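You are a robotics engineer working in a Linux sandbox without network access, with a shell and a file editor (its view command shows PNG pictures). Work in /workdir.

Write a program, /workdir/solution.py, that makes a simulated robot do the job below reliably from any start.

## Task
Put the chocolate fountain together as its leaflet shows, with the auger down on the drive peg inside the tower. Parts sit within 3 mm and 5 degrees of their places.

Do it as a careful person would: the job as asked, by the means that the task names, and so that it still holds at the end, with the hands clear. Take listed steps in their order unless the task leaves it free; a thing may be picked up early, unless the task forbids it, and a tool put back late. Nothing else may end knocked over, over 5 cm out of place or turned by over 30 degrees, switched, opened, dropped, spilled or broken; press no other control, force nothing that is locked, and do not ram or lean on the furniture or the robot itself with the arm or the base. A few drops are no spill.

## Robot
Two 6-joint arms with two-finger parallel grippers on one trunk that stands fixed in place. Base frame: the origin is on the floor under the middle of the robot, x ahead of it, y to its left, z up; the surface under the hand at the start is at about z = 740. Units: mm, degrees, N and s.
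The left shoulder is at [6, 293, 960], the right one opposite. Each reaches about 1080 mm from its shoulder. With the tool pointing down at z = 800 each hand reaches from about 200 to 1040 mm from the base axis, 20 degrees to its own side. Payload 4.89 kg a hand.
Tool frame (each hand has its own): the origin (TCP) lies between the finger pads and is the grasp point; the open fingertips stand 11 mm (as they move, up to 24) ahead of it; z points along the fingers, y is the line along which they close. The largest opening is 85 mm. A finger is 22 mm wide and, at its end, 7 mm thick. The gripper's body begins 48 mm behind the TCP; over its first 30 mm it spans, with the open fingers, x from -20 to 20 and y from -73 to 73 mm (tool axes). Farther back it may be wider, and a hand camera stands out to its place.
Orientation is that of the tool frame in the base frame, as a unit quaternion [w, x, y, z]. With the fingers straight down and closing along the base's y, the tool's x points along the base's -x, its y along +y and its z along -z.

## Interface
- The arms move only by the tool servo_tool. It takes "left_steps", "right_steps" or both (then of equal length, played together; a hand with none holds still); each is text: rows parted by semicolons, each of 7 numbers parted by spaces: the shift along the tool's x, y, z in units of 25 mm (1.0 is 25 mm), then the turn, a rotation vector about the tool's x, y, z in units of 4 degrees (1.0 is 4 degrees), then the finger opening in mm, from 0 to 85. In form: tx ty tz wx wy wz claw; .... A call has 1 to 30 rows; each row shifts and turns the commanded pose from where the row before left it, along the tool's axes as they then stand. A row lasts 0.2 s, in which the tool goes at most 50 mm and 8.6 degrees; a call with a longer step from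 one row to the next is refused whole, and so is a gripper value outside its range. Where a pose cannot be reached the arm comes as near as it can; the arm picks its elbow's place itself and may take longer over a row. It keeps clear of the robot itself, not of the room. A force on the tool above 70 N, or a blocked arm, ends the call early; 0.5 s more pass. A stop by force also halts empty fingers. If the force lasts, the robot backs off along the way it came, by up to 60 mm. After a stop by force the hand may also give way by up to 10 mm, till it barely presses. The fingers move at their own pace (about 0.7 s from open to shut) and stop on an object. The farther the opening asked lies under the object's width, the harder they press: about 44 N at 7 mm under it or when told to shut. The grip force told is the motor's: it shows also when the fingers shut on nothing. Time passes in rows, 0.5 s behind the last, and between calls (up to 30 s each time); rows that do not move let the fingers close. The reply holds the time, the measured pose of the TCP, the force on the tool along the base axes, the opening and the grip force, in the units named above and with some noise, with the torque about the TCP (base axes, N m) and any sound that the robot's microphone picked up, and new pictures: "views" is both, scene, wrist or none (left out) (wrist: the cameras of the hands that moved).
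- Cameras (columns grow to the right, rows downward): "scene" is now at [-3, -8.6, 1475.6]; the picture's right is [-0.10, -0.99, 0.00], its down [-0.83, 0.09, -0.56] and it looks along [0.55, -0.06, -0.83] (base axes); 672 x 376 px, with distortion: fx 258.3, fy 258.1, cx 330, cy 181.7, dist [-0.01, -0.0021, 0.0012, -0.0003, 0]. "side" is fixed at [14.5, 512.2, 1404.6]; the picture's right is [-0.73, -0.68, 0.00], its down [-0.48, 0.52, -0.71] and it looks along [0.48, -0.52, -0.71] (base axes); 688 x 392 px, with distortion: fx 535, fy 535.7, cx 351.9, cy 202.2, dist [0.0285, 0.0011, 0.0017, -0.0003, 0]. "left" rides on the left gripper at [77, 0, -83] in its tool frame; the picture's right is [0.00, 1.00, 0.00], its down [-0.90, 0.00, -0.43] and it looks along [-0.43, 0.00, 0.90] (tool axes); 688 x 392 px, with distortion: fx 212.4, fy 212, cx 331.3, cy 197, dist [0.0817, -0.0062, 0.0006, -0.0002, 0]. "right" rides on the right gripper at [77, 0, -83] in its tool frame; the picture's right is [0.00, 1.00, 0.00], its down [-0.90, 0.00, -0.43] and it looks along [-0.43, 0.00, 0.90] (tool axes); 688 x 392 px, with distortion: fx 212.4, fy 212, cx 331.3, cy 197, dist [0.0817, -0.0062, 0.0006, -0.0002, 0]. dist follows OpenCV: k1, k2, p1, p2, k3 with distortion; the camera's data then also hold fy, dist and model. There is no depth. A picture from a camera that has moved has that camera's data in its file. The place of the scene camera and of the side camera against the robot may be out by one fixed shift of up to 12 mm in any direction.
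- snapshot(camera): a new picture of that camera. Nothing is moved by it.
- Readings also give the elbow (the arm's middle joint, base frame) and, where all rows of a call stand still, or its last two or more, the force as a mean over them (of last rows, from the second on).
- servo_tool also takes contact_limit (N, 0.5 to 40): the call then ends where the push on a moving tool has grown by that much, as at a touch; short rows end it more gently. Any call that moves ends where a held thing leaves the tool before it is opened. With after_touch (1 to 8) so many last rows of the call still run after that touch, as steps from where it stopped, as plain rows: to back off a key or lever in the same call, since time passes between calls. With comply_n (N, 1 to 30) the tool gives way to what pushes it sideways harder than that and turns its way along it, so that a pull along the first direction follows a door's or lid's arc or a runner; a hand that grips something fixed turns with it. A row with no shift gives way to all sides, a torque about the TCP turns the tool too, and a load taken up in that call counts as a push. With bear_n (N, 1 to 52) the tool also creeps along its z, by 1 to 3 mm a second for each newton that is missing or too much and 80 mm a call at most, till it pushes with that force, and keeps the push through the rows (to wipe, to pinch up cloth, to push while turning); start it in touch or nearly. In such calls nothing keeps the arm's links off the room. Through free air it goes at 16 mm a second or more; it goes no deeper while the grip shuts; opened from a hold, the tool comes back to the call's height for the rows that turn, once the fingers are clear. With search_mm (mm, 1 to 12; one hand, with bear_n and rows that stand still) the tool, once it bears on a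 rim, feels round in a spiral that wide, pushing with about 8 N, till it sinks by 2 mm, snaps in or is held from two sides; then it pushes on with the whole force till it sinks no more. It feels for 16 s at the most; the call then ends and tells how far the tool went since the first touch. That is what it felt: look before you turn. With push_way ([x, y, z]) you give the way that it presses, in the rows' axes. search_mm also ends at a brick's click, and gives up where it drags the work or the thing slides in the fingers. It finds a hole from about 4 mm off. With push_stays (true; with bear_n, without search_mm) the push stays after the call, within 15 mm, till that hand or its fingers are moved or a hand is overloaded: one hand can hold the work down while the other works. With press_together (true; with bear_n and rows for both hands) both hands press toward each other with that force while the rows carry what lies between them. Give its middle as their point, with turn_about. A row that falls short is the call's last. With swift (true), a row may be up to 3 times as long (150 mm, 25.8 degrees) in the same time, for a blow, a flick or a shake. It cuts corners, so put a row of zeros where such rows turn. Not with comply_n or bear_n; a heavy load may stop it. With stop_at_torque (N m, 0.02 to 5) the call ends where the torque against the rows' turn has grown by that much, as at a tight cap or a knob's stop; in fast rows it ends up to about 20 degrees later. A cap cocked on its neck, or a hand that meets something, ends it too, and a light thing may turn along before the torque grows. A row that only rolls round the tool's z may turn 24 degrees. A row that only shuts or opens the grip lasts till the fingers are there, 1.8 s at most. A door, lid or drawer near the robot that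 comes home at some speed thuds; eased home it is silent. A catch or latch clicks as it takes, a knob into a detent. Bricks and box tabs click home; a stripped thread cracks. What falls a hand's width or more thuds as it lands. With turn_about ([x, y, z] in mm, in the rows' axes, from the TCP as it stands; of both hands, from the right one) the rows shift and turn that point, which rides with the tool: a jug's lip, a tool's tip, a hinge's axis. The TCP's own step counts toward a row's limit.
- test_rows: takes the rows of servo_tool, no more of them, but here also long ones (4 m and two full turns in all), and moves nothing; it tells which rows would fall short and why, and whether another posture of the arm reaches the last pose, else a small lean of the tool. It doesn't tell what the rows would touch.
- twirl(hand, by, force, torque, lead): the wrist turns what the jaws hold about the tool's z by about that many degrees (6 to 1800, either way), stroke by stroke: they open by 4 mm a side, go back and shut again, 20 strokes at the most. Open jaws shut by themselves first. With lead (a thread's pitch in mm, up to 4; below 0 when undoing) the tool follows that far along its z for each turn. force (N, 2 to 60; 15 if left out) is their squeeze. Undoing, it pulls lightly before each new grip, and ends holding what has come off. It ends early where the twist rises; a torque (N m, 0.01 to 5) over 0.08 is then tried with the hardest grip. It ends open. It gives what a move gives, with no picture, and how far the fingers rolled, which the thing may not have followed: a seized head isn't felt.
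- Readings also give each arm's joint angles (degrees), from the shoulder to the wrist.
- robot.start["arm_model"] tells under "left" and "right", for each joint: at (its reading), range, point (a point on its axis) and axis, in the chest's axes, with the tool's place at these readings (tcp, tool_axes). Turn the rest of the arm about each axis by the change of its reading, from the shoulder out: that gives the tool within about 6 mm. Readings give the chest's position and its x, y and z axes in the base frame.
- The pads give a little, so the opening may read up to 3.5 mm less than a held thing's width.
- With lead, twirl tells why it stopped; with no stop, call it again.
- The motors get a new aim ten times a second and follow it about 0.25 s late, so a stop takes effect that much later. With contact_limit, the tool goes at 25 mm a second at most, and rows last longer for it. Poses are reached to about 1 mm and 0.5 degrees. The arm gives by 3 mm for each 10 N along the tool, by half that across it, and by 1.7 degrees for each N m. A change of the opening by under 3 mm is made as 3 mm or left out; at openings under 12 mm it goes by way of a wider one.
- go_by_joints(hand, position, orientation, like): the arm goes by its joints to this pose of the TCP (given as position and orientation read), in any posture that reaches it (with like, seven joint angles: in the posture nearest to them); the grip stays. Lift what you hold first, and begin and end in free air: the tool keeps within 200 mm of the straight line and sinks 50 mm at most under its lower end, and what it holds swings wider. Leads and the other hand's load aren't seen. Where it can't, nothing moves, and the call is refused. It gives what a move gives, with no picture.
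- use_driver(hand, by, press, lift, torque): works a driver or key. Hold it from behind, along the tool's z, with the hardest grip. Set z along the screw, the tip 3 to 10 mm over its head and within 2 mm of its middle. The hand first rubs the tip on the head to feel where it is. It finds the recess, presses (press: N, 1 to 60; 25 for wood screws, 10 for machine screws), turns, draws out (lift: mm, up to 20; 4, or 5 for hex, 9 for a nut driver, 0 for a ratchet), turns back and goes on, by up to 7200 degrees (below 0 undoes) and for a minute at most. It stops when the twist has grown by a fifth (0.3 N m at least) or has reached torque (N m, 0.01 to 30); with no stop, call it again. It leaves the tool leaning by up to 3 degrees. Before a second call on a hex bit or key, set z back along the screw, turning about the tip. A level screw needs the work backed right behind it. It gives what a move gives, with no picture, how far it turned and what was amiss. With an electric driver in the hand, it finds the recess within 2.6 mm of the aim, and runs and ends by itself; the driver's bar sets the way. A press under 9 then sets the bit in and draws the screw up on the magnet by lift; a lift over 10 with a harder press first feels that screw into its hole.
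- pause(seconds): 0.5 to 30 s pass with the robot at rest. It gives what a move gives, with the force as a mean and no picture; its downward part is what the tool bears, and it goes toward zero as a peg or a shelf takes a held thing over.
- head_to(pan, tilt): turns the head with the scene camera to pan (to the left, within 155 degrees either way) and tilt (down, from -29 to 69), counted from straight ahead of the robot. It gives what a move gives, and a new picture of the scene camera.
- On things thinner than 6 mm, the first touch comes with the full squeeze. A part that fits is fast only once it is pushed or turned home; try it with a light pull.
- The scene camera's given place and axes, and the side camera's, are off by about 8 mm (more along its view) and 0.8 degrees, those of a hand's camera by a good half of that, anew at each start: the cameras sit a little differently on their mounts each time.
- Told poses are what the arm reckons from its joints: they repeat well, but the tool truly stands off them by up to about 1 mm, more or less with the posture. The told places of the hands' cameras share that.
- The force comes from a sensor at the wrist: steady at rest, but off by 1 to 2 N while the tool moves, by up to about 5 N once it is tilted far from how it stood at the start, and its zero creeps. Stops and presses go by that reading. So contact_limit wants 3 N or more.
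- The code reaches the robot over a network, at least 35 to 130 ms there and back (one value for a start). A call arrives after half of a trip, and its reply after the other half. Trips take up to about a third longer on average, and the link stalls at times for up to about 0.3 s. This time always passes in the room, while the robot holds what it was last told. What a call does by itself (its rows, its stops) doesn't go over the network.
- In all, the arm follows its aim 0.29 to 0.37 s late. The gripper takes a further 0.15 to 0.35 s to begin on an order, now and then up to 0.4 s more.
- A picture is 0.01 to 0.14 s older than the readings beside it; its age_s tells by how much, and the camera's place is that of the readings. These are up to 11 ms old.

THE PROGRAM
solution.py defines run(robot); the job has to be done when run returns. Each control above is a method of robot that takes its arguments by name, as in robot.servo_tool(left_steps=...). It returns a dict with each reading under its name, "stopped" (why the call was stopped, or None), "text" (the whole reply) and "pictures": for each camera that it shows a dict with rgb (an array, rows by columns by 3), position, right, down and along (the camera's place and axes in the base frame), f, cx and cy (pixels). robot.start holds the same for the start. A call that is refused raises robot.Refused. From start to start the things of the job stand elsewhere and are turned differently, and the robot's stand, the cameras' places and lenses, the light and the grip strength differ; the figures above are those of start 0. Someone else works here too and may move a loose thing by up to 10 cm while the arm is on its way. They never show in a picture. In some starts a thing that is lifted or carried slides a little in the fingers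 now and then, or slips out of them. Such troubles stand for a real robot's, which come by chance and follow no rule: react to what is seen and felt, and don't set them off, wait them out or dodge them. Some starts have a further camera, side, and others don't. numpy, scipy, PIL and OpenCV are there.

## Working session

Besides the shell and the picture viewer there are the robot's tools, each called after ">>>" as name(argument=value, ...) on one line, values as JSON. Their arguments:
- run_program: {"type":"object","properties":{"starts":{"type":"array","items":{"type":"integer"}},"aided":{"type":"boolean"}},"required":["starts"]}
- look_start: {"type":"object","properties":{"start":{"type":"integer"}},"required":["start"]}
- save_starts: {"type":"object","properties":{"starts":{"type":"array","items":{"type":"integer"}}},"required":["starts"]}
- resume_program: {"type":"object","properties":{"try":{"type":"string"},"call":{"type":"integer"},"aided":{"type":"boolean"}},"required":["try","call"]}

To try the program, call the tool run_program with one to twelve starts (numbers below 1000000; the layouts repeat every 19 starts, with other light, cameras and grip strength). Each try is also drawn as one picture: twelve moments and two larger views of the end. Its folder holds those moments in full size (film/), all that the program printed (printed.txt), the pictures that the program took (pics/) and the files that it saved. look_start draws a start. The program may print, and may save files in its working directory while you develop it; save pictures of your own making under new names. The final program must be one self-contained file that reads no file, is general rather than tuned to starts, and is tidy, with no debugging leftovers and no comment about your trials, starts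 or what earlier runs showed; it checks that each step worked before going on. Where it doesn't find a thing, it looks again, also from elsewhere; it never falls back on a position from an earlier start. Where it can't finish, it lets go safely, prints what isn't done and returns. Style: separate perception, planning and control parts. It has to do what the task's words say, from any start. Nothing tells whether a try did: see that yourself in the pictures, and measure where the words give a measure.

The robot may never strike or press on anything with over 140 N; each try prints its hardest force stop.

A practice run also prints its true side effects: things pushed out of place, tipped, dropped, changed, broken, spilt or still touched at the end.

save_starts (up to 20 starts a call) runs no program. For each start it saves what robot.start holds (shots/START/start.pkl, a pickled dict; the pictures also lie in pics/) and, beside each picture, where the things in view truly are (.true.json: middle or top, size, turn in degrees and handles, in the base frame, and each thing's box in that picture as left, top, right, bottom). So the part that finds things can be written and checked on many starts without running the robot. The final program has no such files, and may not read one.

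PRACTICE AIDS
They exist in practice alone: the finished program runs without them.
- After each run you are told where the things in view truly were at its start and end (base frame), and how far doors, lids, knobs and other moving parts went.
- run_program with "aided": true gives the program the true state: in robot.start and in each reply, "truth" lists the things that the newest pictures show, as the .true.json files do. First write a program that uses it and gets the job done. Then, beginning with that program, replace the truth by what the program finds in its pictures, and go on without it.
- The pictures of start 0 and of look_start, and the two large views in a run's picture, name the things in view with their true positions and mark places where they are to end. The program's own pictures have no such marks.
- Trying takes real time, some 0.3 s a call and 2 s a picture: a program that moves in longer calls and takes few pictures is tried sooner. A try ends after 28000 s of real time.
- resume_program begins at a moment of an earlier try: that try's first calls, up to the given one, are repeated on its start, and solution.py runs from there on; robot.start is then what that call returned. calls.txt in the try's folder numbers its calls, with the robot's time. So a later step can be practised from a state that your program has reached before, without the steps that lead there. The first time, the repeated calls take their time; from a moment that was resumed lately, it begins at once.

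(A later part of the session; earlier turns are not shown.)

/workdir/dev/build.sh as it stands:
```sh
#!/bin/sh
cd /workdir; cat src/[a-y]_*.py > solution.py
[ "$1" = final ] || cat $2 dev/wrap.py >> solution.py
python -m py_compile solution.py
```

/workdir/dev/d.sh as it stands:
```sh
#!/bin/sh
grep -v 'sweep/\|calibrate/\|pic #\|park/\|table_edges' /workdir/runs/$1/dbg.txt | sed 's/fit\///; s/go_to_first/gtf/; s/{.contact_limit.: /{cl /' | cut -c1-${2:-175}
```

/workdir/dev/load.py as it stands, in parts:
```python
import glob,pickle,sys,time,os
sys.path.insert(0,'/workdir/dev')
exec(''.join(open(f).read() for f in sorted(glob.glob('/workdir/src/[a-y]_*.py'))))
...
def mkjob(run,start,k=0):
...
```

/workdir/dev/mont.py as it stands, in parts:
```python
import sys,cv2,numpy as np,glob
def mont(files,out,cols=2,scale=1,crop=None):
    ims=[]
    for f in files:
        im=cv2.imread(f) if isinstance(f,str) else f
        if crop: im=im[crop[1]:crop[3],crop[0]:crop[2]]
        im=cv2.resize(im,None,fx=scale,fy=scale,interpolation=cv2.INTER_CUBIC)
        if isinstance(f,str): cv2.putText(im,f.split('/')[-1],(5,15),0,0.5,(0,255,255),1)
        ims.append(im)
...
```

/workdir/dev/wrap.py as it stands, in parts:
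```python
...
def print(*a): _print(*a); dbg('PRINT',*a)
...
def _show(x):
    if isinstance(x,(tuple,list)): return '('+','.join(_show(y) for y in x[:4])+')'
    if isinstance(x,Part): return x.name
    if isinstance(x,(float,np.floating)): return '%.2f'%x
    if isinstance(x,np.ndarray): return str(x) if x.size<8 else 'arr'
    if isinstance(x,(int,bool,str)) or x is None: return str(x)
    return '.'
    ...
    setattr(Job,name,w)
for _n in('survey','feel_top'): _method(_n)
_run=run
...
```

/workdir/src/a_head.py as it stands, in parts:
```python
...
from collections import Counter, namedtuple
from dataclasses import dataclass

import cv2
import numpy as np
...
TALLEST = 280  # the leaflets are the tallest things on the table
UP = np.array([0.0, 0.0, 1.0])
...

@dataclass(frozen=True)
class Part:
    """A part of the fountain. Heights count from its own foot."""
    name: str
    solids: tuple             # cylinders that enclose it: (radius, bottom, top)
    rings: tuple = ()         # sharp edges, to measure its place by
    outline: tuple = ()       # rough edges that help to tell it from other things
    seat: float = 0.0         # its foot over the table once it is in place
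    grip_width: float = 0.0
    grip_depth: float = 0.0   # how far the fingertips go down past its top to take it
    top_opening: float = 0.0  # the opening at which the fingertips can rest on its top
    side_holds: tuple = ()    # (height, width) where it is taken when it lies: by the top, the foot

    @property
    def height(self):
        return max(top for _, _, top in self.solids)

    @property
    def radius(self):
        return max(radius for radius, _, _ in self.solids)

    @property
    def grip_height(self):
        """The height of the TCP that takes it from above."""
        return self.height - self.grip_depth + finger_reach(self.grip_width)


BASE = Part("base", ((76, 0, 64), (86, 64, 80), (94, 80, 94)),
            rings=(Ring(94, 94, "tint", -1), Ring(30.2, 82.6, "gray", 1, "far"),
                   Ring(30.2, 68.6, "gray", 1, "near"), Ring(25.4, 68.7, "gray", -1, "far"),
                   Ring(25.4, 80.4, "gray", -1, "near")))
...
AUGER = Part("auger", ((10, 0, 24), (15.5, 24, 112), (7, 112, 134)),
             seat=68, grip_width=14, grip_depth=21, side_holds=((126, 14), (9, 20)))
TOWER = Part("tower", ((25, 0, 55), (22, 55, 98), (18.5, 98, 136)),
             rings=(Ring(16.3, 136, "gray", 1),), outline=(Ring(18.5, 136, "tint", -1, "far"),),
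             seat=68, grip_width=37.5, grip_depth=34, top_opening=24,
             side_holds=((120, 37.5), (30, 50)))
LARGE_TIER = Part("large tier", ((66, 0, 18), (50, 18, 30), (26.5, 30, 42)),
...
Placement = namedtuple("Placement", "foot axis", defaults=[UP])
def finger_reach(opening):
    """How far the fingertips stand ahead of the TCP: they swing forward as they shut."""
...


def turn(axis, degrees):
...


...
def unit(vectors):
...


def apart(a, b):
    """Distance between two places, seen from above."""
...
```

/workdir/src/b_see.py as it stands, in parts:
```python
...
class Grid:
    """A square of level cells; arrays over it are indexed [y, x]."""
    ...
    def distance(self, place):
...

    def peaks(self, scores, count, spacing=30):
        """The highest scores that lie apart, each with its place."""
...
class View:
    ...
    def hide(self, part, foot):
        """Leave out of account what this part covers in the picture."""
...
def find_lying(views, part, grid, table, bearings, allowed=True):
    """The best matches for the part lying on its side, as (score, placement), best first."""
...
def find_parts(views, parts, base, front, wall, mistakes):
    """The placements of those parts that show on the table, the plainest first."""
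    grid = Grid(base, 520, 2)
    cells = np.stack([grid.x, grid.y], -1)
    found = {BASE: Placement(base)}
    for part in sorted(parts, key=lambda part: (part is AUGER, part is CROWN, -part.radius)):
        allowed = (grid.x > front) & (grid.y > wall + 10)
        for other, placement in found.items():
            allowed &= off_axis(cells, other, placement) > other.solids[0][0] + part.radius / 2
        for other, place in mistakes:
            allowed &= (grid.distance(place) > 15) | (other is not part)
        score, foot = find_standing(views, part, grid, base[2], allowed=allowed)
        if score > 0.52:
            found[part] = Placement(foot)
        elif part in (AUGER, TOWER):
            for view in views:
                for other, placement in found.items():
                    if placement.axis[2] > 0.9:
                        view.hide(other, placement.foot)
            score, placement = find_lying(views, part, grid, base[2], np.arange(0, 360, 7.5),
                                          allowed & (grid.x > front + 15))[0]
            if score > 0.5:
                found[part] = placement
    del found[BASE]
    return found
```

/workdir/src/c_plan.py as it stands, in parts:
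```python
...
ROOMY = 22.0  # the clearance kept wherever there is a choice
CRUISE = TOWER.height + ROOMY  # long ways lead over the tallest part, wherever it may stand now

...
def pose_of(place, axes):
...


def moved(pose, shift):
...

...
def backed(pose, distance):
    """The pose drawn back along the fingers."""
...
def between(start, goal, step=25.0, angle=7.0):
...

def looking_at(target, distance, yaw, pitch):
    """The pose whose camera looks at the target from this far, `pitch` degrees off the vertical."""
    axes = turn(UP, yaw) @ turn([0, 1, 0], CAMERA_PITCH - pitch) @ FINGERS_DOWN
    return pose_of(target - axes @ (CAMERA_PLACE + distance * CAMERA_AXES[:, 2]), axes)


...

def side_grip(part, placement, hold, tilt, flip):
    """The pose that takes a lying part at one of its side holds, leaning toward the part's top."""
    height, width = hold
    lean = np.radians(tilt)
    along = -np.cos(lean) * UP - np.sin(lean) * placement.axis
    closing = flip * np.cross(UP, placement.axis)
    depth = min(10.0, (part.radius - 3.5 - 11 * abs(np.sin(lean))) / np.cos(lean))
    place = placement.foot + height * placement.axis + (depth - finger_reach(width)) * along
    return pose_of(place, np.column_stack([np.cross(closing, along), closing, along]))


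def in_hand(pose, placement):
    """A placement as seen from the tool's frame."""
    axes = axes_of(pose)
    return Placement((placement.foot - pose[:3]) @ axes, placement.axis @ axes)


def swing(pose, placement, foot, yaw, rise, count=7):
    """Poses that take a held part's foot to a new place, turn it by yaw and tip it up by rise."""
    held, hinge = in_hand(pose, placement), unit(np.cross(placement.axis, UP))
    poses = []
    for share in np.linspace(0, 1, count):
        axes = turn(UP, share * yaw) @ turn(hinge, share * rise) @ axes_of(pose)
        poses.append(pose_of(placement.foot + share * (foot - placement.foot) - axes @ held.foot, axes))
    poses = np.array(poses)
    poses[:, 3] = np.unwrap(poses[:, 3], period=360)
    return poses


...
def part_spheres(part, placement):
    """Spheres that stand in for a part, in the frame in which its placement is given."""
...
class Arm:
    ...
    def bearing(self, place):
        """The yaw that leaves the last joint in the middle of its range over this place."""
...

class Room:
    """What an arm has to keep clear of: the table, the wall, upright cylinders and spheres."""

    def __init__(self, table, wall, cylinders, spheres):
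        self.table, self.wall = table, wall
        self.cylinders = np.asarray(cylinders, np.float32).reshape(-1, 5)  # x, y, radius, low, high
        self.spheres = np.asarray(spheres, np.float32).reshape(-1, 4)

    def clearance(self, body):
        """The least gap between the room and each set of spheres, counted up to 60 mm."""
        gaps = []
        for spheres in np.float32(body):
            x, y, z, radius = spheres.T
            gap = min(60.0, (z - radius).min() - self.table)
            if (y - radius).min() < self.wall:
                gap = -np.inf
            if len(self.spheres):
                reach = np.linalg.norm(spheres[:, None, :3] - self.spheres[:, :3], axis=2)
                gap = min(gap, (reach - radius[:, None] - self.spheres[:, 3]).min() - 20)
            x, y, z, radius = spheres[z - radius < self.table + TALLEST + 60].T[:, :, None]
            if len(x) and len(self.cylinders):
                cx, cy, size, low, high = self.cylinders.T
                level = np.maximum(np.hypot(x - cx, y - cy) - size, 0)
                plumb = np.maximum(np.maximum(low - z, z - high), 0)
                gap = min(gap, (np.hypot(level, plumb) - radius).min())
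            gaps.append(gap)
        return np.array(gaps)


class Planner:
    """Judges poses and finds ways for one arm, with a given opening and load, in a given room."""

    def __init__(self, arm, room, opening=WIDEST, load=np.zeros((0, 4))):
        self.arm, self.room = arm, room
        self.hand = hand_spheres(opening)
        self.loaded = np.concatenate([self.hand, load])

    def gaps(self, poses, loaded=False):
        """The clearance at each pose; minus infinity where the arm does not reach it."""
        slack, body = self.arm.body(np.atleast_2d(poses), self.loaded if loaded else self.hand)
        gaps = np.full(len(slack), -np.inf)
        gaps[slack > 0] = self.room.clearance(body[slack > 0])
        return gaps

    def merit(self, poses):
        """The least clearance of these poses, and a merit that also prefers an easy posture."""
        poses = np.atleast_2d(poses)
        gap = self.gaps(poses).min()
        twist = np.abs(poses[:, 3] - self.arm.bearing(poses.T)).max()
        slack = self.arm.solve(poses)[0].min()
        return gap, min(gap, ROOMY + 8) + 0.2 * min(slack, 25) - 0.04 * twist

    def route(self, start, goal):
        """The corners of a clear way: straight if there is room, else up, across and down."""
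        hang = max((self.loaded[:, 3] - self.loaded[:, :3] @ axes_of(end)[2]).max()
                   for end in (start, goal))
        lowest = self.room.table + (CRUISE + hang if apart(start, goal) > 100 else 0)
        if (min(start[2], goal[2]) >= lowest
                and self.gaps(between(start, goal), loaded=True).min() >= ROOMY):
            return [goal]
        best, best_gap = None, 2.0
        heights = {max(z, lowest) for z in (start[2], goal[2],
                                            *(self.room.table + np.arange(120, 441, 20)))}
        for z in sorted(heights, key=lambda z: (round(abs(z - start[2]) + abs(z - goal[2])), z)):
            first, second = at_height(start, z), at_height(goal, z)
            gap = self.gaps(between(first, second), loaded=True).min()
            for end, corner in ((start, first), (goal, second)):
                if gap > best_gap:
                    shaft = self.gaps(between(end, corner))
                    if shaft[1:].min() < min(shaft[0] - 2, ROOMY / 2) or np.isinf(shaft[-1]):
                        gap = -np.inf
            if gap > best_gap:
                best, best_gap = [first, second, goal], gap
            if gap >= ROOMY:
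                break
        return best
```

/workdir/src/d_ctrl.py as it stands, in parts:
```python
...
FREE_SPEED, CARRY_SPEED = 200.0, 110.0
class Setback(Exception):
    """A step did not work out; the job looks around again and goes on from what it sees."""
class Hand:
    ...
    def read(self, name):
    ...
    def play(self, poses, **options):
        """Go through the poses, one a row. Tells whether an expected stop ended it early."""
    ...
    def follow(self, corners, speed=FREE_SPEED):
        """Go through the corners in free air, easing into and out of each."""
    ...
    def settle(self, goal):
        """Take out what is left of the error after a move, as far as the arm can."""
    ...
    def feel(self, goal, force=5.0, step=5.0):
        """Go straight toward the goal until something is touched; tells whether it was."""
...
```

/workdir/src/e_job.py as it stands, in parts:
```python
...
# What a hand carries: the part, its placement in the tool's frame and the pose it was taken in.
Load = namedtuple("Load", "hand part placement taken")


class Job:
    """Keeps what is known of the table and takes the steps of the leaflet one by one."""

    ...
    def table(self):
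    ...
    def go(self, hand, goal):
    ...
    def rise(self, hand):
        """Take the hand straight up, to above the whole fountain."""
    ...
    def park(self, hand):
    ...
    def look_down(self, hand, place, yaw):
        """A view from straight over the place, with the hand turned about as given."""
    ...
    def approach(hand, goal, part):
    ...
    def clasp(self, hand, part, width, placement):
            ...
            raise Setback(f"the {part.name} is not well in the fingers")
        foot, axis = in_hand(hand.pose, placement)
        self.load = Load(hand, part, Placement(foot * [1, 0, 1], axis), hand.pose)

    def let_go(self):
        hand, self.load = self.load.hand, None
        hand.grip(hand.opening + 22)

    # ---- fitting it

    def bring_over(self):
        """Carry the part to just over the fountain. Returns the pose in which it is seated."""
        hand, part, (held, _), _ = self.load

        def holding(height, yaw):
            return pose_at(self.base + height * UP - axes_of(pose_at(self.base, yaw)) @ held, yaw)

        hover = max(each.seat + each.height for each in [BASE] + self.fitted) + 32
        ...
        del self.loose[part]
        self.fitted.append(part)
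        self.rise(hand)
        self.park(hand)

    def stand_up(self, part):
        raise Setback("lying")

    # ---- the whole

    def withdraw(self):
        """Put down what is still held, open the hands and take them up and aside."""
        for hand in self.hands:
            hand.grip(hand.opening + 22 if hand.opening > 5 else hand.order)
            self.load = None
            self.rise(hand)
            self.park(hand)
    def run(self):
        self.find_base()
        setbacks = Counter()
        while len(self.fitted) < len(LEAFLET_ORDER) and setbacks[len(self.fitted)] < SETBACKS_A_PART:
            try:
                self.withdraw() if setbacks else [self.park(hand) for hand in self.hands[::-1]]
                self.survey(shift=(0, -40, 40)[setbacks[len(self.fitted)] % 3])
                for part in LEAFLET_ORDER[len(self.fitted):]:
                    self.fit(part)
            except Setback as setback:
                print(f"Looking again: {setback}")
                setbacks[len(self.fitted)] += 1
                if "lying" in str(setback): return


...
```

View /tmp/h1.png

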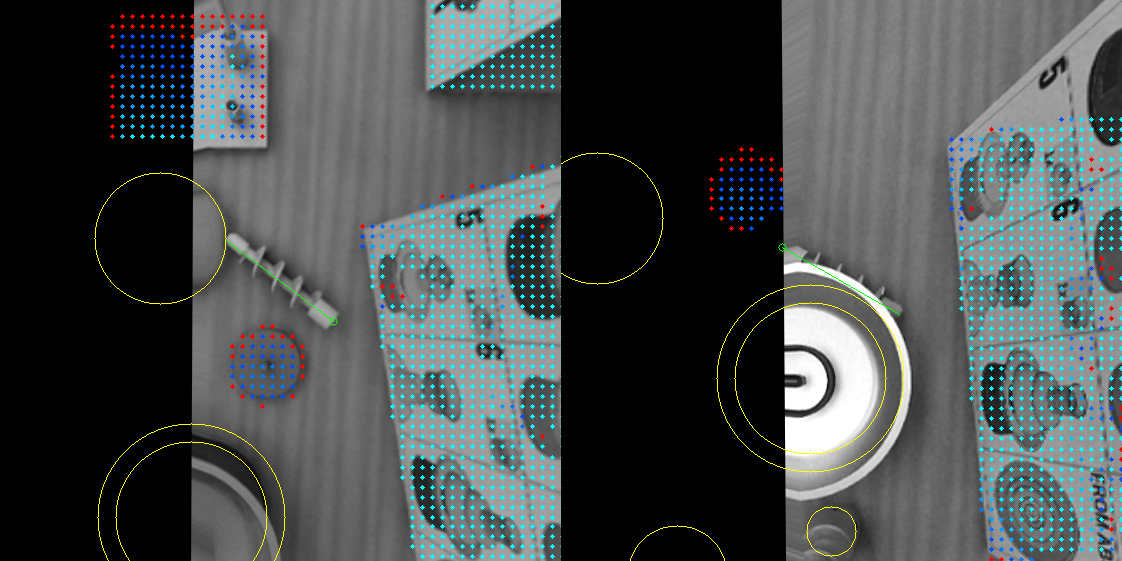

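```bash
cd /workdir && cat > dev/ed.py <<'EOF'
def sub(path,old,new):
    path={'A':'src/a_head.py','B':'src/b_see.py','C':'src/c_plan.py','D':'src/d_ctrl.py','E':'src/e_job.py','W':'dev/wrap.py'}.get(path,path)
    path=path if path.startswith('/') else '/workdir/'+path
    s=open(path).read()
    assert s.count(old)==1,(path,old,s.count(old))
    open(path,'w').write(s.replace(old,new))
def cut(path,first,last,new):
    """replace from `first` up to (not including) `last`"""
    path='/workdir/'+{'A':'src/a_head.py','B':'src/b_see.py','C':'src/c_plan.py','D':'src/d_ctrl.py','E':'src/e_job.py','W':'dev/wrap.py'}[path]
    s=open(path).read()
    assert s.count(first)==1,(first,s.count(first))
    i=s.index(first); j=s.index(last,i+1) if last else len(s)
    open(path,'w').write(s[:i]+new+s[j:])
EOF
python - <<'EOF'
exec(open('/workdir/dev/ed.py').read())
sub('A','''    side_holds: tuple = ()    # (height, width) where it is taken when it lies: by the top, the foot
''','''    holds: tuple = ()         # where it can be taken when it lies; the first serves to tip it up
''')
sub('A','''

@dataclass(frozen=True)''','''
# A place along a lying part where the fingers can take it, and by how many degrees the hand may
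# lean toward the part's top there.
Hold = namedtuple("Hold", "height width tilts")


@dataclass(frozen=True)''')
sub('A',"seat=68, grip_width=14, grip_depth=21, side_holds=((126, 14), (9, 20)))",'''seat=68, grip_width=14, grip_depth=21,
             holds=(Hold(126, 14, (45, 35, 55, 25, 10, 0)), Hold(9, 20, (0, -10, -20, -30, -45)),
                    *(Hold(height, 31, (0, -15, 15, -30, 30)) for height in (40, 58, 76, 94))))''')
sub('A',"side_holds=((120, 37.5), (30, 50)))",'''holds=(Hold(120, 37.5, (45, 35, 55, 25, 10, 0)), Hold(76, 44, (0, 15, 30)),
                    Hold(30, 50, (0, -15, 15, -30, 30))))''')
cut('C','def side_grip(','def in_hand(','''def side_grip(part, placement, hold, tilt, roll, flip):
    """The pose that takes a lying part at a hold, with the fingertips just clear of the table.

    The hand leans by `tilt` toward the part's top and by `roll` about its axis. Returns None if
    the pads would not get far enough round the part.
    """
    up = turn(placement.axis, roll) @ UP
    along = -np.cos(np.radians(tilt)) * up - np.sin(np.radians(tilt)) * placement.axis
    closing = flip * np.cross(up, placement.axis)
    across = np.cross(closing, along)
    corner = 11 * abs(across[2]) + ((hold.width + SIDE_PLAY) / 2 + 7) * abs(closing[2])
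    depth = min(10.0, (part.radius - 3.5 - corner) / -along[2])
    if depth < 3:
        return None
    place = placement.foot + hold.height * placement.axis + (depth - finger_reach(hold.width)) * along
    return pose_of(place, np.column_stack([across, closing, along]))


''')
sub('C','''CRUISE =''','''SIDE_PLAY = 14.0  # how much wider than a lying part the fingers open
CRUISE =''')
cut('C','class Room:','class Planner:','''class Room:
    """What an arm has to keep clear of: the table, the wall, upright cylinders and spheres."""

    def __init__(self, table, wall, cylinders, spheres):
        self.table, self.wall = table, wall
        self.cylinders = np.asarray(cylinders, np.float32).reshape(-1, 5)  # x, y, radius, low, high
        self.spheres = np.asarray(spheres, np.float32).reshape(-1, 4)

    def clearance(self, spheres):
        """The least gap between these spheres and the things in the room, counted up to 60 mm."""
        reach = np.linalg.norm(spheres[:, None, :3] - self.spheres[:, :3], axis=2)
        gap = min(60.0, (reach - spheres[:, 3:] - self.spheres[:, 3]).min() - 20)
        spheres = spheres[spheres[:, 2] - spheres[:, 3] < self.table + TALLEST + 60]
        if len(spheres):
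            middle, extent = spheres[:, :2].mean(0), np.ptp(spheres[:, :2], axis=0).max()
            near = self.level_gaps(middle[None])[0] < extent + 130
            x, y, z, radius = spheres.T[:, :, None]
            cx, cy, size, low, high = self.cylinders[near].T
            level = np.maximum(np.hypot(x - cx, y - cy) - size, 0)
            plumb = np.maximum(np.maximum(low - z, z - high), 0)
            gap = (np.sqrt(level ** 2 + plumb ** 2) - radius).min(initial=gap)
        return gap

    def level_gaps(self, places):
        """The gap between each place and each cylinder, seen from above."""
        x, y, radius = self.cylinders.T[:3]
        return np.hypot(places[:, :1] - x, places[:, 1:2] - y) - radius

    def free_spots(self, around, front):
        """Places on the bare table near here, the roomiest and nearest first."""
        grid = Grid(around, 260, 20)
        places = np.column_stack([grid.x.ravel(), grid.y.ravel()])
        room = np.min([self.level_gaps(places).min(1), places[:, 0] - front - 30,
                       places[:, 1] - self.wall - 100], 0).reshape(grid.x.shape)
        merits = 100 + np.minimum(room, 110) - 0.15 * grid.distance(around)
        return [np.append(place, self.table)
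                for merit, place in grid.peaks(merits * (room > 45), 16, 35) if merit > 0]


''')
cut('C','        slack, body = self.arm.body(np.atleast_2d(poses), self.loaded','    def merit(','''        poses = np.atleast_2d(poses)
        slack, body = self.arm.body(poses, self.hand)
        _, y, z, radius = body.transpose(2, 0, 1)
        usable = (slack > 0) & ((y - radius).min(1) > self.room.wall)
        fingertips = radius < 5  # they may come close to the table
        gaps = np.where(usable, (z - radius + 12 * fingertips).min(1) - self.room.table, -np.inf)
        if loaded:
            body = self.arm.body(poses, self.loaded)[1]
        for index in np.flatnonzero(usable):
            gaps[index] = min(gaps[index], self.room.clearance(np.float32(body[index])))
        return gaps

''')
sub('C','''    def route(self, start, goal):''','''    def leads_clear(self, poses):
        """Whether this way, with the load, gets into the clear and nowhere tighter than it began."""
        if self.gaps(poses[-1], loaded=True)[0] < ROOMY / 2:
            return False
        gaps = self.gaps(poses, loaded=True)
        return gaps.min() >= min(gaps[0] - 0.5, ROOMY / 2)

    def route(self, start, goal):''')
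sub('C','''def swing(pose, placement, foot, yaw, rise, count=7):
    """Poses that take a held part's foot to a new place, turn it by yaw and tip it up by rise."""
    held, hinge = in_hand(pose, placement), unit(np.cross(placement.axis, UP))
    poses = []
    for share in np.linspace(0, 1, count):
''','''def swing(pose, placement, foot, yaw, rise):
    """Poses that take a held part's foot to a new place, turn it by yaw and tip it up by rise."""
    held, hinge = in_hand(pose, placement), unit(np.cross(placement.axis, UP))
    poses = []
    count = max(np.linalg.norm(foot - placement.foot) / 15, np.hypot(yaw, rise) / 4)
    for share in np.linspace(0, 1, int(count) + 2):
''')
sub('B',"            if score > 0.5:\n","            if score > 0.6:\n")
cut('E','    def stand_up(self, part):','    # ---- the whole','')
sub('E','''    # ---- fitting it
''','''    # ---- standing a lying part up

    def look_at_lying(self, part):
        """Measure a lying part from above, and from beyond the bowl's rim if it is near that."""
        foot, axis = self.loose[part]
        middle = foot + axis * part.height / 2
        outward = unit((middle - self.base) * [1, 1, 0])
        hand = min(self.hands, key=lambda hand: apart(hand.arm.root, middle))
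        view = self.look_down(hand, self.base + max(apart(middle, self.base), 150) * outward,
                              hand.arm.bearing(middle))
        for other, placement in [(BASE, Placement(self.base)), *self.loose.items()]:
            if placement.axis[2] > 0.9:
                view.hide(other, placement.foot)
        grid = Grid(middle, 110, 1)
        bearings = np.degrees(np.arctan2(axis[1], axis[0])) + np.arange(-12, 13, 1.5)
        score, placement = find_lying([view], part, grid, self.table,
                                      np.append(bearings, bearings + 180), grid.distance(middle) < 20)[0]
        if score < 0.65:
            self.mistakes.append((part, middle))
            raise Setback(f"the {part.name} is not where it was seen")
        self.loose[part] = placement
        self.park(hand)

    def side_grips(self, part, placement, holds, rolls=(0,), least_tilt=-90):
        """The ways to take a lying part that have room, as (hand, hold, pose), the best first."""
        found = []
        for hand, hold in product(self.hands, holds):
            planner = self.planner(hand, hold.width + SIDE_PLAY, without=part)
            for (rank, tilt), roll, flip in product(enumerate(hold.tilts), rolls, (1, -1)):
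                grip = side_grip(part, placement, hold, tilt, roll, flip)
                if grip is not None and tilt >= least_tilt and planner.gaps(grip)[0] >= 3:
                    gap, merit = planner.merit(way_in(grip))
                    if gap >= 3:
                        found.append((merit - rank - 0.2 * abs(roll), (hand, hold, grip)))
        return [grip for _, grip in sorted(found, key=lambda item: -item[0])]

    def plan_shift(self, part, upright):
        """How to tip a lying part up, or else to lay it where there is room for that."""
        placement = self.loose[part]
        middle = placement.foot + placement.axis * part.height / 2
        grips = (self.side_grips(part, placement, part.holds[:1], least_tilt=25) if upright else
                 self.side_grips(part, placement, part.holds, rolls=(0, -10, 10, -20, 20)))
        for hand, hold, grip in grips[:6]:
            room = self.room(hand, without=part)
            planner = Planner(hand.arm, room, hold.width + 22,
                              part_spheres(part, in_hand(grip, placement)))
            for spot, yaw in product(room.free_spots(middle, self.front), (0, 30, -30, 60, -60, 90, -90)):
                axis = turn(UP, yaw) @ placement.axis
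                goal = Placement(spot) if upright else Placement(
                    spot + (part.radius - 1) * UP - axis * part.height / 2, axis)
                for lift in (part.radius / 2 + 5, 60):
                    way = swing(moved(grip, lift * UP), placement._replace(foot=placement.foot + lift * UP),
                                goal.foot + lift * UP, yaw, 90 * upright)
                    end = moved(way[-1], -lift * UP)
                    if (planner.gaps(way_in(end)).min() >= 8 and planner.leads_clear(np.vstack([grip, way]))
                            and (upright or self.side_grips(part, goal, part.holds[:1], least_tilt=35))):
                        return Shift(hand, hold, grip, way, end, goal)
        return None

    def shift(self, part, plan):
        hand = plan.hand
        hand.order = plan.hold.width + SIDE_PLAY
        self.go(hand, way_in(plan.grip)[0])
        self.approach(hand, plan.grip, part)
        self.clasp(hand, part, plan.hold.width, self.loose[part])
        hand.follow(plan.way[:1], CARRY_SPEED / 2)
        hand.play(np.vstack([hand.pose, plan.way[1:]]))
        hand.settle(plan.way[-1])
        if not hand.feel(moved(plan.end, -12 * UP), force=3, step=3):
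            raise Setback(f"the {part.name} did not come down on the table")
        self.let_go()
        self.loose[part] = plan.goal
        hand.follow([backed(hand.pose, 60)], CARRY_SPEED / 2)
        self.rise(hand)
        self.park(hand)

    def stand_up(self, part):
        for _ in range(3):
            self.look_at_lying(part)
            plan = self.plan_shift(part, upright=True) or self.plan_shift(part, upright=False)
            if plan is None:
                break
            self.shift(part, plan)
            if plan.goal.axis[2] > 0.9:
                return
        raise Setback(f"there is no room to stand the {part.name} up")

    # ---- fitting it
''')
sub('E','''Load = namedtuple("Load", "hand part placement taken")
''','''Load = namedtuple("Load", "hand part placement taken")
# How a lying part is moved: the hold and pose to take it in, the poses that carry it, the pose
# that sets it down and the placement that it then has.
Shift = namedtuple("Shift", "hand hold grip way end goal")
''')
sub('E','''                if "lying" in str(setback): return
''','')
sub('A','from dataclasses import dataclass\n','from dataclasses import dataclass\nfrom itertools import product\n')
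sub('C','''def looking_at(''','''def way_in(pose):
    """Poses along the fingers that lead in to this one."""
    return between(backed(pose, 60), pose, 20)


def looking_at(''')
EOF
cat > /tmp/l3.py <<'EOF'
exec(open('/workdir/dev/load.py').read())
for s in (5,13,15):
    j=mkjob('010_start%d'%s,s); print(s,j.loose[AUGER])
    for k in range(2):
        t=time.time()
        g=j.side_grips(AUGER,j.loose[AUGER],AUGER.holds,rolls=(0,-10,10,-20,20))
        for h,hold,p in g[:4]: print('    ',h.side,hold[:2],p,j.planner(h,hold.width+14,AUGER).gaps(way_in(p)))
        t1=time.time(); plan=j.plan_shift(AUGER,True) or j.plan_shift(AUGER,False)
        print('  t',t1-t,time.time()-t1,plan and (plan.hand.side,plan.hold[:2],plan.grip,plan.way[0],plan.end,len(plan.way),plan.goal))
        if not plan or plan.goal.axis[2]>.9: break
        j.loose[AUGER]=plan.goal
EOF
python /tmp/l3.py
```

```text
5 Placement(foot=array([723.1 , 165.63, 753.74]), axis=array([-0.79,  0.61,  0.  ]))
     left (94, 31) [648.53 222.85 766.94 -37.5    0.    -0.  ] [48.8  38.92 26.92 18.87 17.86]
     right (94, 31) [648.53 222.85 766.94 -37.5    0.    -0.  ] [48.8  38.92 26.92 18.87 17.86]
     left (94, 31) [646.81 220.62 769.71 -37.5    7.93  -6.09] [43.24 32.54 19.68 16.69]
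     left (94, 31) [650.24 225.08 769.71 -37.5   -7.93   6.09] [31.33 28.98 25.5  16.69]
  t 1.2042529582977295 1.72898268699646 ('left', (94, 31), array([648.53, 222.85, 766.94, -37.5 ,   0.  ,  -0.  ]), array([648.53, 222.85, 826.94, -37.5 ,   0.  ,  -0.  ]), array([665.  , 276.08, 766.94,  22.5 ,   0.  ,   0.  ]), 17, Placement(foot=array([751.85, 312.05, 753.74]), axis=array([-0.92, -0.38,  0.  ])))
     left (94, 31) [665.   276.08 766.94  22.5    0.    -0.  ] [30.34 28.05 27.82 27.82 18.16]
     left (76, 31) [684.91 284.33 766.99  22.5   -5.74  13.86] [25.35 22.31 20.09 16.89]
     left (94, 31) [668.28 277.44 766.99  22.5   -5.74  13.86] [33.56 32.74 30.6  16.89]
     left (76, 31) [681.63 282.97 766.94  22.5    0.    -0.  ] [41.61 38.28 37.55 28.22 15.36]
  t 1.1485912799835205 0.5702183246612549 ('right', (126, 14), array([626.36, 260.07, 767.77,  22.5 ,  13.39, -32.34]), array([626.36, 260.07, 827.77,  22.5 ,  13.39, -32.34]), array([501.08, 117.87, 875.07, -37.5 ,  33.48,  43.63]), 29, Placement(foot=array([489.95, 126.41, 739.24]), axis=array([0., 0., 1.])))
13 Placement(foot=array([561.22,  92.46, 753.13]), axis=array([-0.87,  0.5 ,  0.  ]))
     right (9, 20) [553.43  96.96 767.04 -30.     0.    -0.  ] [38.92 37.96 33.8  28.85 17.49]
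     left (9, 20) [552.04  94.56 768.84 -30.     8.66  -5.  ] [43.05 39.73 32.13 16.03]
     left (9, 20) [553.43  96.96 767.04 -30.     0.    -0.  ] [38.92 37.96 33.8  23.14 13.71]
     left (9, 20) [554.58  92.78 770.37 -29.12  13.6    3.76] [34.34 32.45 28.04 16.56]
  t 0.7663190364837646 1.0660474300384521 ('right', (126, 14), array([443.59, 160.37, 767.17, -30.  , -17.5 , -30.31]), array([443.59, 160.37, 779.92, -30.  , -17.5 , -30.31]), array([570.22,  -6.2 , 874.46, -60.  ,  47.63,  27.5 ]), 25, Placement(foot=array([563.2 ,   5.96, 738.63]), axis=array([0., 0., 1.])))
15 Placement(foot=array([557.8 ,  70.71, 753.99]), axis=array([ 0.87, -0.5 ,  0.  ]))
     left (9, 20) [568.99  72.09 772.66 -30.   -17.32  10.  ] [26.57 15.98 13.12 11.34  4.28]
     left (9, 20) [564.44  70.38 771.22 -29.12 -13.6   -3.76] [20.93  9.42  9.58  3.04]
     right (9, 20) [568.99  72.09 772.66 -30.   -17.32  10.  ] [26.57 15.98 13.12 11.34  4.28]
     right (9, 20) [564.44  70.38 771.22 -29.12 -13.6   -3.76] [20.93  9.42  9.58  3.04]
  t 0.5527150630950928 3.7534303665161133 ('left', (9, 20), array([564.44,  70.38, 771.22, -29.12, -13.6 ,  -3.76]), array([564.44,  70.38, 783.97, -29.12, -13.6 ,  -3.76]), array([ 669.  ,  268.59,  771.22, -119.12,   -3.76,   13.6 ]), 24, Placement(foot=array([669.32, 275.23, 753.99]), axis=array([-0.5 , -0.87,  0.  ])))
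     right (76, 31) [631.32 209.41 767.19  60.     0.    -0.  ] [48.85 41.58 36.54 33.16 18.16]
     right (94, 31) [622.32 193.83 767.19  60.     0.    -0.  ] [58.63 52.12 47.67 33.16 18.16]
     right (58, 31) [640.32 225.   767.19  60.     0.    -0.  ] [40.32 32.22 26.49 23.75 18.16]
     left (40, 31) [649.32 240.59 767.19  60.     0.    -0.  ] [60.   57.61 48.16 33.16 18.16]
  t 1.5021677017211914 1.7306008338928223 ('left', (126, 14), array([ 601.41,  157.6 ,  768.02, -120.  ,   30.31,  -17.5 ]), array([ 601.41,  157.6 ,  780.77, -120.  ,   30.31,  -17.5 ]), array([ 647.98,  224.23,  875.32, -150.  ,  -27.5 ,   47.63]), 25, Placement(foot=array([635.82, 217.21, 739.49]), axis=array([0., 0., 1.])))
```

```bash
cd /workdir && python - <<'EOF'
exec(open('/workdir/dev/ed.py').read())
sub('W',"for _n in('survey','feel_top')","for _n in('survey','feel_top','plan_shift')")
sub('W',"_show(y) for y in x[:4]","_show(y) for y in x[:6]")
EOF
dev/build.sh
```

```text
(no output)
```

>>> run_program(starts=[5,13,15])

```text
start 5: the program ran to its end; ended at 494 s after 263 calls; force stops 0; side effects: none; picture: runs/011_start5/film.png
truly, at the start (base frame, mm): chocolate fountain base middle [583.0, -30.0, 787.0], turned -88.0 degrees; white auger middle [669.0, 207.0, 754.0], turned 51.0 degrees; fountain tower middle [691.0, -195.0, 808.0], turned -126.0 degrees; large fountain tier middle [550.0, 249.0, 761.0], turned -99.0 degrees; small fountain tier middle [512.0, -267.0, 758.0], turned -64.0 degrees; fountain crown middle [696.0, -343.0, 754.0], turned 128.0 degrees; drying peg middle [655.0, 120.0, 754.0], turned -90.0 degrees; brass thumb nut middle [535.0, 370.0, 756.0], turned 90.0 degrees; piston rod middle [625.0, 430.0, 838.0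], turned -90.0 degrees; coil spring middle [625.0, 370.0, 765.0], turned -90.0 degrees; fountain leaflet middle [883.0, 67.0, 873.0], turned -81.0 degrees; white parts board middle [580.0, 400.0, 765.0], turned -90.0 degrees; brass thumb nut middle [535.0, 430.0, 756.0], turned 90.0 degrees
truly, at the end (base frame, mm): chocolate fountain base middle [583.0, -30.0, 787.0], turned -88.0 degrees; white auger middle [583.0, -30.0, 875.0], turned 40.0 degrees; fountain tower middle [583.0, -31.0, 876.0], turned -111.0 degrees; large fountain tier middle [582.0, -30.0, 861.0], turned -100.0 degrees; small fountain tier middle [583.0, -31.0, 904.0], turned -34.0 degrees; fountain crown middle [583.0, -30.0, 946.0], turned -165.0 degrees; piston rod middle [625.0, 430.0, 838.0], turned -90.0 degrees; brass thumb nut middle [535.0, 430.0, 756.0], turned 90.0 degrees; brass thumb nut middle [535.0, 370.0, 756.0], turned 90.0 degrees; coil spring middle [625.0, 370.0, 765.0], turned -90.0 degrees; white parts board middle [580.0, 400.0, 765.0], turned -90.0 degrees; glaze depositor middle [555.0, 610.0, 842.0], turned -90.0 degrees
Looking again: the crown is not well in the fingers

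start 13: the program ran to its end; ended at 449 s after 248 calls; force stops 0; side effects: none; picture: runs/011_start13/film.png
truly, at the start (base frame, mm): chocolate fountain base middle [546.0, -165.0, 787.0], turned 98.0 degrees; white auger middle [503.0, 125.0, 754.0], turned -123.0 degrees; fountain tower middle [387.0, -109.0, 808.0], turned 26.0 degrees; large fountain tier middle [432.0, 60.0, 761.0], turned -44.0 degrees; small fountain tier middle [479.0, -441.0, 758.0], turned -82.0 degrees; fountain crown middle [541.0, -330.0, 754.0], turned -166.0 degrees; drying peg middle [646.0, 98.0, 754.0], turned -100.0 degrees
truly, at the end (base frame, mm): chocolate fountain base middle [546.0, -165.0, 787.0], turned 98.0 degrees; white auger middle [546.0, -165.0, 875.0], turned 167.0 degrees; fountain tower middle [546.0, -165.0, 876.0], turned 11.0 degrees; large fountain tier middle [546.0, -165.0, 861.0], turned -56.0 degrees; small fountain tier middle [546.0, -165.0, 904.0], turned -52.0 degrees; fountain crown middle [546.0, -165.0, 946.0], turned 155.0 degrees; piston rod middle [575.0, 380.0, 838.0], turned -90.0 degrees; coil spring middle [575.0, 320.0, 765.0], turned -90.0 degrees; brass thumb nut middle [485.0, 320.0, 756.0], turned 90.0 degrees; brass thumb nut middle [485.0, 380.0, 756.0], turned 90.0 degrees; white parts board middle [530.0, 350.0, 765.0], turned -90.0 degrees; drying peg middle [646.0, 98.0, 754.0], turned -100.0 degrees; glaze depositor middle [505.0, 560.0, 842.0], turned -90.0 degrees
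Looking again: stopped in row 15 (right hand): the held thing left the tool; the commanded pose is now the measured one

start 15: the program ran to its end; ended at 489 s after 314 calls; force stops 0; side effects: none; picture: runs/011_start15/film.png
truly, at the start (base frame, mm): chocolate fountain base middle [586.0, -61.0, 787.0], turned -176.0 degrees; white auger middle [614.0, 36.0, 754.0], turned -118.0 degrees; fountain tower middle [606.0, -215.0, 808.0], turned -68.0 degrees; large fountain tier middle [371.0, 100.0, 761.0], turned 151.0 degrees; small fountain tier middle [451.0, -259.0, 758.0], turned 79.0 degrees; fountain crown middle [581.0, -347.0, 754.0], turned -3.0 degrees; drying peg middle [522.0, 127.0, 754.0], turned -76.0 degrees; fountain leaflet middle [838.0, -22.0, 873.0], turned -84.0 degrees; piston rod middle [525.0, 430.0, 838.0], turned -90.0 degrees; coil spring middle [525.0, 370.0, 765.0], turned -90.0 degrees; brass thumb nut middle [435.0, 370.0, 756.0], turned 90.0 degrees
truly, at the end (base frame, mm): chocolate fountain base middle [586.0, -61.0, 787.0], turned -176.0 degrees; white auger middle [614.0, 36.0, 754.0], turned -118.0 degrees; fountain tower middle [606.0, -215.0, 808.0], turned -68.0 degrees; large fountain tier middle [371.0, 100.0, 761.0], turned 151.0 degrees; small fountain tier middle [451.0, -259.0, 758.0], turned 79.0 degrees; fountain crown middle [581.0, -347.0, 754.0], turned -3.0 degrees; piston rod middle [525.0, 430.0, 838.0], turned -90.0 degrees; coil spring middle [525.0, 370.0, 765.0], turned -90.0 degrees; brass thumb nut middle [435.0, 370.0, 756.0], turned 90.0 degrees; white parts board middle [480.0, 400.0, 765.0], turned -90.0 degrees; brass thumb nut middle [435.0, 430.0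, 756.0], turned 90.0 degrees; glaze depositor middle [455.0, 610.0, 842.0], turned -90.0 degrees; drying peg middle [522.0, 127.0, 754.0], turned -76.0 degrees; depositor leaflet middle [814.0, 610.0, 873.0], turned -90.0 degrees
Looking again: there is no room to stand the auger up
Looking again: there is no room to stand the auger up
Looking again: there is no room to stand the auger up
Looking again: there is no room to stand the auger up
Looking again: there is no room to stand the auger up
Looking again: there is no room to stand the auger up
Looking again: there is no room to stand the auger up
```

```bash
cd /workdir; dev/d.sh 011_start5 160 | grep -v 'find_standing\|settle\|STATE\|rise/' | sed -n 4,200p | awk 'NR<32 || /crown|RESULT|PRINT|clasp/' ; echo; grep -B3 -A1 'left the tool' runs/011_start13/dbg.txt | cut -c1-160; grep RESULT runs/011_start13/dbg.txt | cut -c1-100; grep 'find_lying' runs/011_start15/dbg.txt | cut -c1-110
```

```text
    find_lying (auger,arr) -> ((0.76,([722.85 165.68 753.62],[-0.79  0.61  0.  ])),(0.50,([509.7  457.47 753.62],[-0. -1.  0.])),(0.47,([758.95 260.9  753.62],[
71 t 106.9 look_at_lying/look_down/gtf/follow l  [690.0, 281.9, 929.8] w 85.2 F [-0.8, 0.3, 0.7]    
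    find_lying (auger,arr) -> ((0.91,([723.77 164.31 753.62],[-0.78  0.63  0.  ])),(-0.00,([603.21  45.52 753.62],[-0.65  0.76  0.  ])),(-0.00,([663.21  45.52 7
RESULT plan_shift (auger) None
RESULT plan_shift (auger) (.,(94,31,(0,-15,15,-30,30)),[650.72 223.46 766.82 -39.     0.    -0.  ],arr,[470.72 143.46 766.82 -39.     0.     0.  ],([543.77  84.
75 t 121.7 stand_up/shift/go/follow r  [648.9, 221.0, 854.4] w 45.1 F [0.0, 0.2, -0.2]    
76 t 122.8 stand_up/shift/go/follow r  [648.5, 220.4, 824.2] w 45.1 F [0.3, 0.3, 0.2]    
77 t 125.8 stand_up/shift/approach/feel r {cl 5.0} [651.5, 220.9, 766.5] w 45.1 F [0.0, 0.0, -0.2] [0.03, 0.01, 0.01]   
78 t 127.7 shift/clasp/grip r  [651.5, 221.0, 766.6] w 27.6 F [-0.1, 0.0, 0.2]    
79 t 130.0 stand_up/shift/follow r  [651.6, 221.0, 826.2] w 27.6 F [0.4, 0.1, -1.3]    
80 t 133.5 stand_up/shift r  [472.1, 141.4, 825.8] w 27.6 F [0.4, 0.0, -0.3]    
81 t 138.5 stand_up/shift/feel r {cl 3} [472.3, 141.7, 766.5] w 27.6 F [0.3, 0.0, 0.6] [0.04, 0.04, 0.01]  stopped in row 22 (right hand): the force on the tool
82 t 140.4 shift/let_go/grip r  [472.3, 141.7, 766.5] w 49.6 F [0.3, 0.1, 0.2]    
83 t 142.7 stand_up/shift/follow r  [471.8, 141.7, 827.0] w 49.6 F [0.2, 0.3, -0.9]    
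86 t 152.6 look_at_lying/look_down/gtf/follow l  [565.7, 107.0, 929.7] w 85.2 F [-0.9, 0.6, 0.0]    
    find_lying (auger,arr) -> ((0.93,([553.89  95.98 753.62],[-0.84  0.54  0.  ])),(-0.00,([441.4  -13.95 753.62],[-0.89  0.45  0.  ])),(-0.00,([483.86 -35.6  7
RESULT plan_shift (auger) (.,(126,14,(45,35,55,25,10,0)),[439.98 169.95 767.65 -33.   -19.06 -29.35],arr,[509.47 104.83 874.95 -33.    29.96  46.13],([497.7  11
90 t 163.8 stand_up/shift/go/follow r  [410.6, 185.9, 815.7] w 28.1 F [0.4, -2.3, -1.3]    
91 t 166.8 stand_up/shift/approach/feel r {cl 5.0} [440.5, 167.8, 768.0] w 28.1 F [0.7, -2.2, -1.1] [0.26, 0.04, 0.17]   
92 t 168.7 shift/clasp/grip r  [440.5, 167.8, 767.6] w 13.9 F [0.1, -2.1, -1.2]    
93 t 170.2 stand_up/shift/follow r  [440.3, 167.7, 780.2] w 13.9 F [0.6, -2.6, -2.2]    
94 t 175.5 stand_up/shift r  [511.4, 103.5, 886.5] w 13.9 F [-1.1, 4.2, 2.6]    
96 t 178.9 stand_up/shift/feel r {cl 3} [510.3, 102.5, 872.8] w 13.9 F [-1.0, 4.4, 3.6] [-0.54, -0.37, 0.29]  stopped in row 8 (right hand): the force on the to
97 t 180.8 shift/let_go/grip r  [510.2, 102.5, 872.8] w 36.4 F [-1.0, 4.4, 3.3]    
98 t 183.1 stand_up/shift/follow r  [551.2, 75.3, 906.8] w 36.4 F [-1.6, 4.0, 2.1]    
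101 t 192.1 take/look_down/gtf/follow l  [571.9, 92.5, 929.7] w 43.9 F [-0.5, 0.3, 0.0]    
    measure_standing (auger,[497.7  112.47 739.12]) -> ([499.36 109.71 738.3 ],0.98)
104 t 194.9 take/go/follow l  [500.0, 110.1, 930.3] w 43.9 F [0.1, -0.7, -0.4]    
105 t 195.8 take/approach/feel l {cl 5.0} [498.7, 109.8, 928.4] w 43.9 F [0.1, -0.4, -0.1] [0.06, 0.01, 0.01]   
    measure_standing (auger,[499.36 109.71 739.12]) -> ([498.9  110.83 739.52],0.82)
108 t 199.9 take/approach/feel l {cl 5.0} [499.6, 110.5, 876.5] w 43.9 F [0.1, 0.0, 0.2] [-0.01, 0.01, -0.01]   
109 t 202.0 take/clasp/grip l  [499.7, 110.4, 876.4] w 13.9 F [-0.3, -0.1, -0.2]    
RESULT feel_top (.,auger,4) -0.04
133 t 249.9 take/clasp/grip r  [691.4, -196.2, 862.5] w 37.6 F [0.1, 0.0, -0.2]    
RESULT feel_top (.,tower,4) 1.24
157 t 299.9 take/clasp/grip l  [549.4, 248.7, 788.0] w 52.4 F [-0.6, -0.3, 1.7]    
RESULT feel_top (.,large tier,4) 0.35
180 t 347.7 take/clasp/grip r  [511.6, -268.8, 783.2] w 46.4 F [0.7, -0.5, 1.5]    
RESULT feel_top (.,small tier,4) 1.01
    measure_standing (crown,[ 695.7  -343.03  739.12]) -> ([ 695.86 -343.03  738.95],1.00)
    measure_standing (crown,[ 695.86 -343.03  739.12]) -> ([ 694.9  -342.58  737.82],1.00)
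202 t 394.7 take/clasp/grip r  [695.2, -344.4, 764.7] w 0.0 F [0.4, 0.0, -0.1]    
PRINT Looking again: the crown is not well in the fingers
    measure_standing (crown,[ 704.2  -428.53  739.12]) -> ([ 704.64 -428.96  738.74],1.00)
    measure_standing (crown,[ 704.64 -428.96  739.12]) -> ([ 703.85 -428.97  737.88],1.00)
249 t 464.2 take/clasp/grip r  [704.8, -431.3, 764.8] w 54.8 F [0.6, 0.0, -0.5]    
RESULT feel_top (.,crown,4) 0.96

185 t 344.9 fit/take/approach/feel r {'contact_limit': 5.0} [541.5, -330.3, 765.6] w 85.1 F [0.2, -0.2, -0.2] [0.04, 0.05, 0.0]   
186 t 346.1 fit/take/approach/settle r  [541.9, -329.5, 765.1] w 85.1 F [0.3, 0.4, 0.8]    
187 t 348.7 take/clasp/grip r  [541.8, -329.4, 765.4] w 53.5 F [0.0, -0.2, 0.0]    
188 t 352.2 fit/bring_over/go/follow r  [542.5, -326.1, 1020.1] w 21.1 F [0.1, -0.1, -0.3]   stopped in row 15 (right hand): the held thing left the tool 
PRINT Looking again: stopped in row 15 (right hand): the held thing left the tool; the commanded pose is now the measured one
189 t 353.5 withdraw/grip l  [519.4, 275.8, 1078.4] w 85.1 F [0.1, 0.1, 0.6]    
RESULT plan_shift (auger) (.,(126,14,(45,35,55,25,10,0)),[447.53 161.54 767.57 -33.   -19.06 -29.35]
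RESULT feel_top (.,auger,4) -0.05
RESULT feel_top (.,tower,4) 0.27
RESULT feel_top (.,large tier,4) 0.34
RESULT feel_top (.,small tier,4) 0.55
RESULT feel_top (.,crown,4) 0.19
    find_lying (auger,arr) -> ((0.83,([557.82  70.84 754.09],[ 0.87 -0.5   0.  ])),(0.51,([413.84 456.34 754.0
    find_lying (auger,arr) -> ((0.91,([554.96  68.31 754.09],[ 0.88 -0.48  0.  ])),(-0.00,([456.05 -27.83 754.
    find_lying (auger,arr) -> ((0.84,([557.82  70.84 754.09],[ 0.87 -0.5   0.  ])),(0.50,([411.84 456.34 754.0
    find_lying (auger,arr) -> ((0.91,([554.96  68.31 754.09],[ 0.88 -0.48  0.  ])),(-0.00,([456.05 -27.83 754.
    find_lying (auger,arr) -> ((0.83,([557.82  70.84 754.09],[ 0.87 -0.5   0.  ])),(0.47,([413.84 456.34 754.0
    find_lying (auger,arr) -> ((0.91,([555.96  68.31 754.09],[ 0.88 -0.48  0.  ])),(-0.00,([456.05 -27.83 754.
    find_lying (auger,arr) -> ((0.85,([557.82  70.84 754.09],[ 0.87 -0.5   0.  ])),(0.49,([413.84 456.34 754.0
    find_lying (auger,arr) -> ((0.91,([554.96  68.31 754.09],[ 0.88 -0.48  0.  ])),(-0.00,([456.05 -27.83 754.
    find_lying (auger,arr) -> ((0.84,([557.82  70.84 754.09],[ 0.87 -0.5   0.  ])),(0.49,([411.84 456.34 754.0
    find_lying (auger,arr) -> ((0.91,([554.96  68.31 754.09],[ 0.88 -0.48  0.  ])),(-0.00,([456.05 -27.83 754.
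    find_lying (auger,arr) -> ((0.84,([557.82  70.84 754.09],[ 0.87 -0.5   0.  ])),(0.48,([413.84 456.34 754.0
    find_lying (auger,arr) -> ((0.91,([554.96  68.31 754.09],[ 0.88 -0.48  0.  ])),(-0.00,([456.05 -27.83 754.
    find_lying (auger,arr) -> ((0.85,([557.82  70.84 754.09],[ 0.87 -0.5   0.  ])),(0.50,([413.84 456.34 754.0
    find_lying (auger,arr) -> ((0.90,([554.96  68.31 754.09],[ 0.88 -0.48  0.  ])),(-0.00,([456.05 -27.83 754.
```

```bash
cd /workdir && cat > /tmp/l4.py <<'EOF'
exec(open('/workdir/dev/load.py').read())
j=mkjob('011_start15',15); pl=Placement(np.array([555,68.3,754.09]),np.array([.877,-.48,0]))
c=j.clutter; m=np.hypot(c[:,0]-522,c[:,1]-127)<60
for y in np.unique(c[m,1])[::-1]: print(' '*int(2*((c[m&(c[:,1]==y),0].min()-460)//10)*2),' '.join('%3d'%(t-j.table) for t in c[m&(c[:,1]==y),2]))
full=c.copy()
for name,cl in(('as is',full),('no peg',c[~m])):
    j.clutter=cl; print(name)
    for hand in j.hands[:1]:
      P=j.planner(hand,34,AUGER)
      for flip in(1,-1):
        for roll in(0,-10,-20):
            out=[]
            for tilt in(0,-10,-20,-30,-45,-55):
                g=side_grip(AUGER,pl,AUGER.holds[1],tilt,roll,flip)
                out.append('%4d:%6.1f'%(tilt,P.gaps(way_in(g)).min()) if g is not None else '%4d:  none'%tilt)
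            print(hand.side,flip,roll,' '.join(out))
EOF
python /tmp/l4.py
```

```text
                      20  20
              20  20  20  20  20  20
              20  40  40  40  40  20  20
          20  40  40  40  40  40  40  20
          20  40  60  60  60  40  40  40
          20  60  60  60  60  60  40  40
          20  40  60  80  60  60  40  40
              20  40  60  60  60
                  20  20  40
as is
left 1 0    0: -16.6  -10:  -6.6  -20:   0.8  -30:  -7.5  -45: -25.0  -55: -20.0
left 1 -10    0:  -8.7  -10:   1.3  -20: -13.2  -30:  none  -45:  none  -55:  none
left 1 -20    0:   2.5  -10:  none  -20:  none  -30:  none  -45:  none  -55:  none
left -1 0    0:  -inf  -10:  -inf  -20:  -inf  -30:  -inf  -45:  -inf  -55:  -inf
left -1 -10    0:  -inf  -10:  -inf  -20:  -inf  -30:  none  -45:  none  -55:  none
left -1 -20    0:   2.5  -10:  none  -20:  none  -30:  none  -45:  none  -55:  none
no peg
left 1 0    0: -16.6  -10:  -6.6  -20:   3.9  -30:   4.0  -45: -21.2  -55: -15.9
left 1 -10    0:  -8.7  -10:   1.3  -20: -13.2  -30:  none  -45:  none  -55:  none
left 1 -20    0:   2.5  -10:  none  -20:  none  -30:  none  -45:  none  -55:  none
left -1 0    0:  -inf  -10:  -inf  -20:  -inf  -30:  -inf  -45:  -inf  -55:  -inf
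left -1 -10    0:  -inf  -10:  -inf  -20:  -inf  -30:  none  -45:  none  -55:  none
left -1 -20    0:   2.5  -10:  none  -20:  none  -30:  none  -45:  none  -55:  none
```

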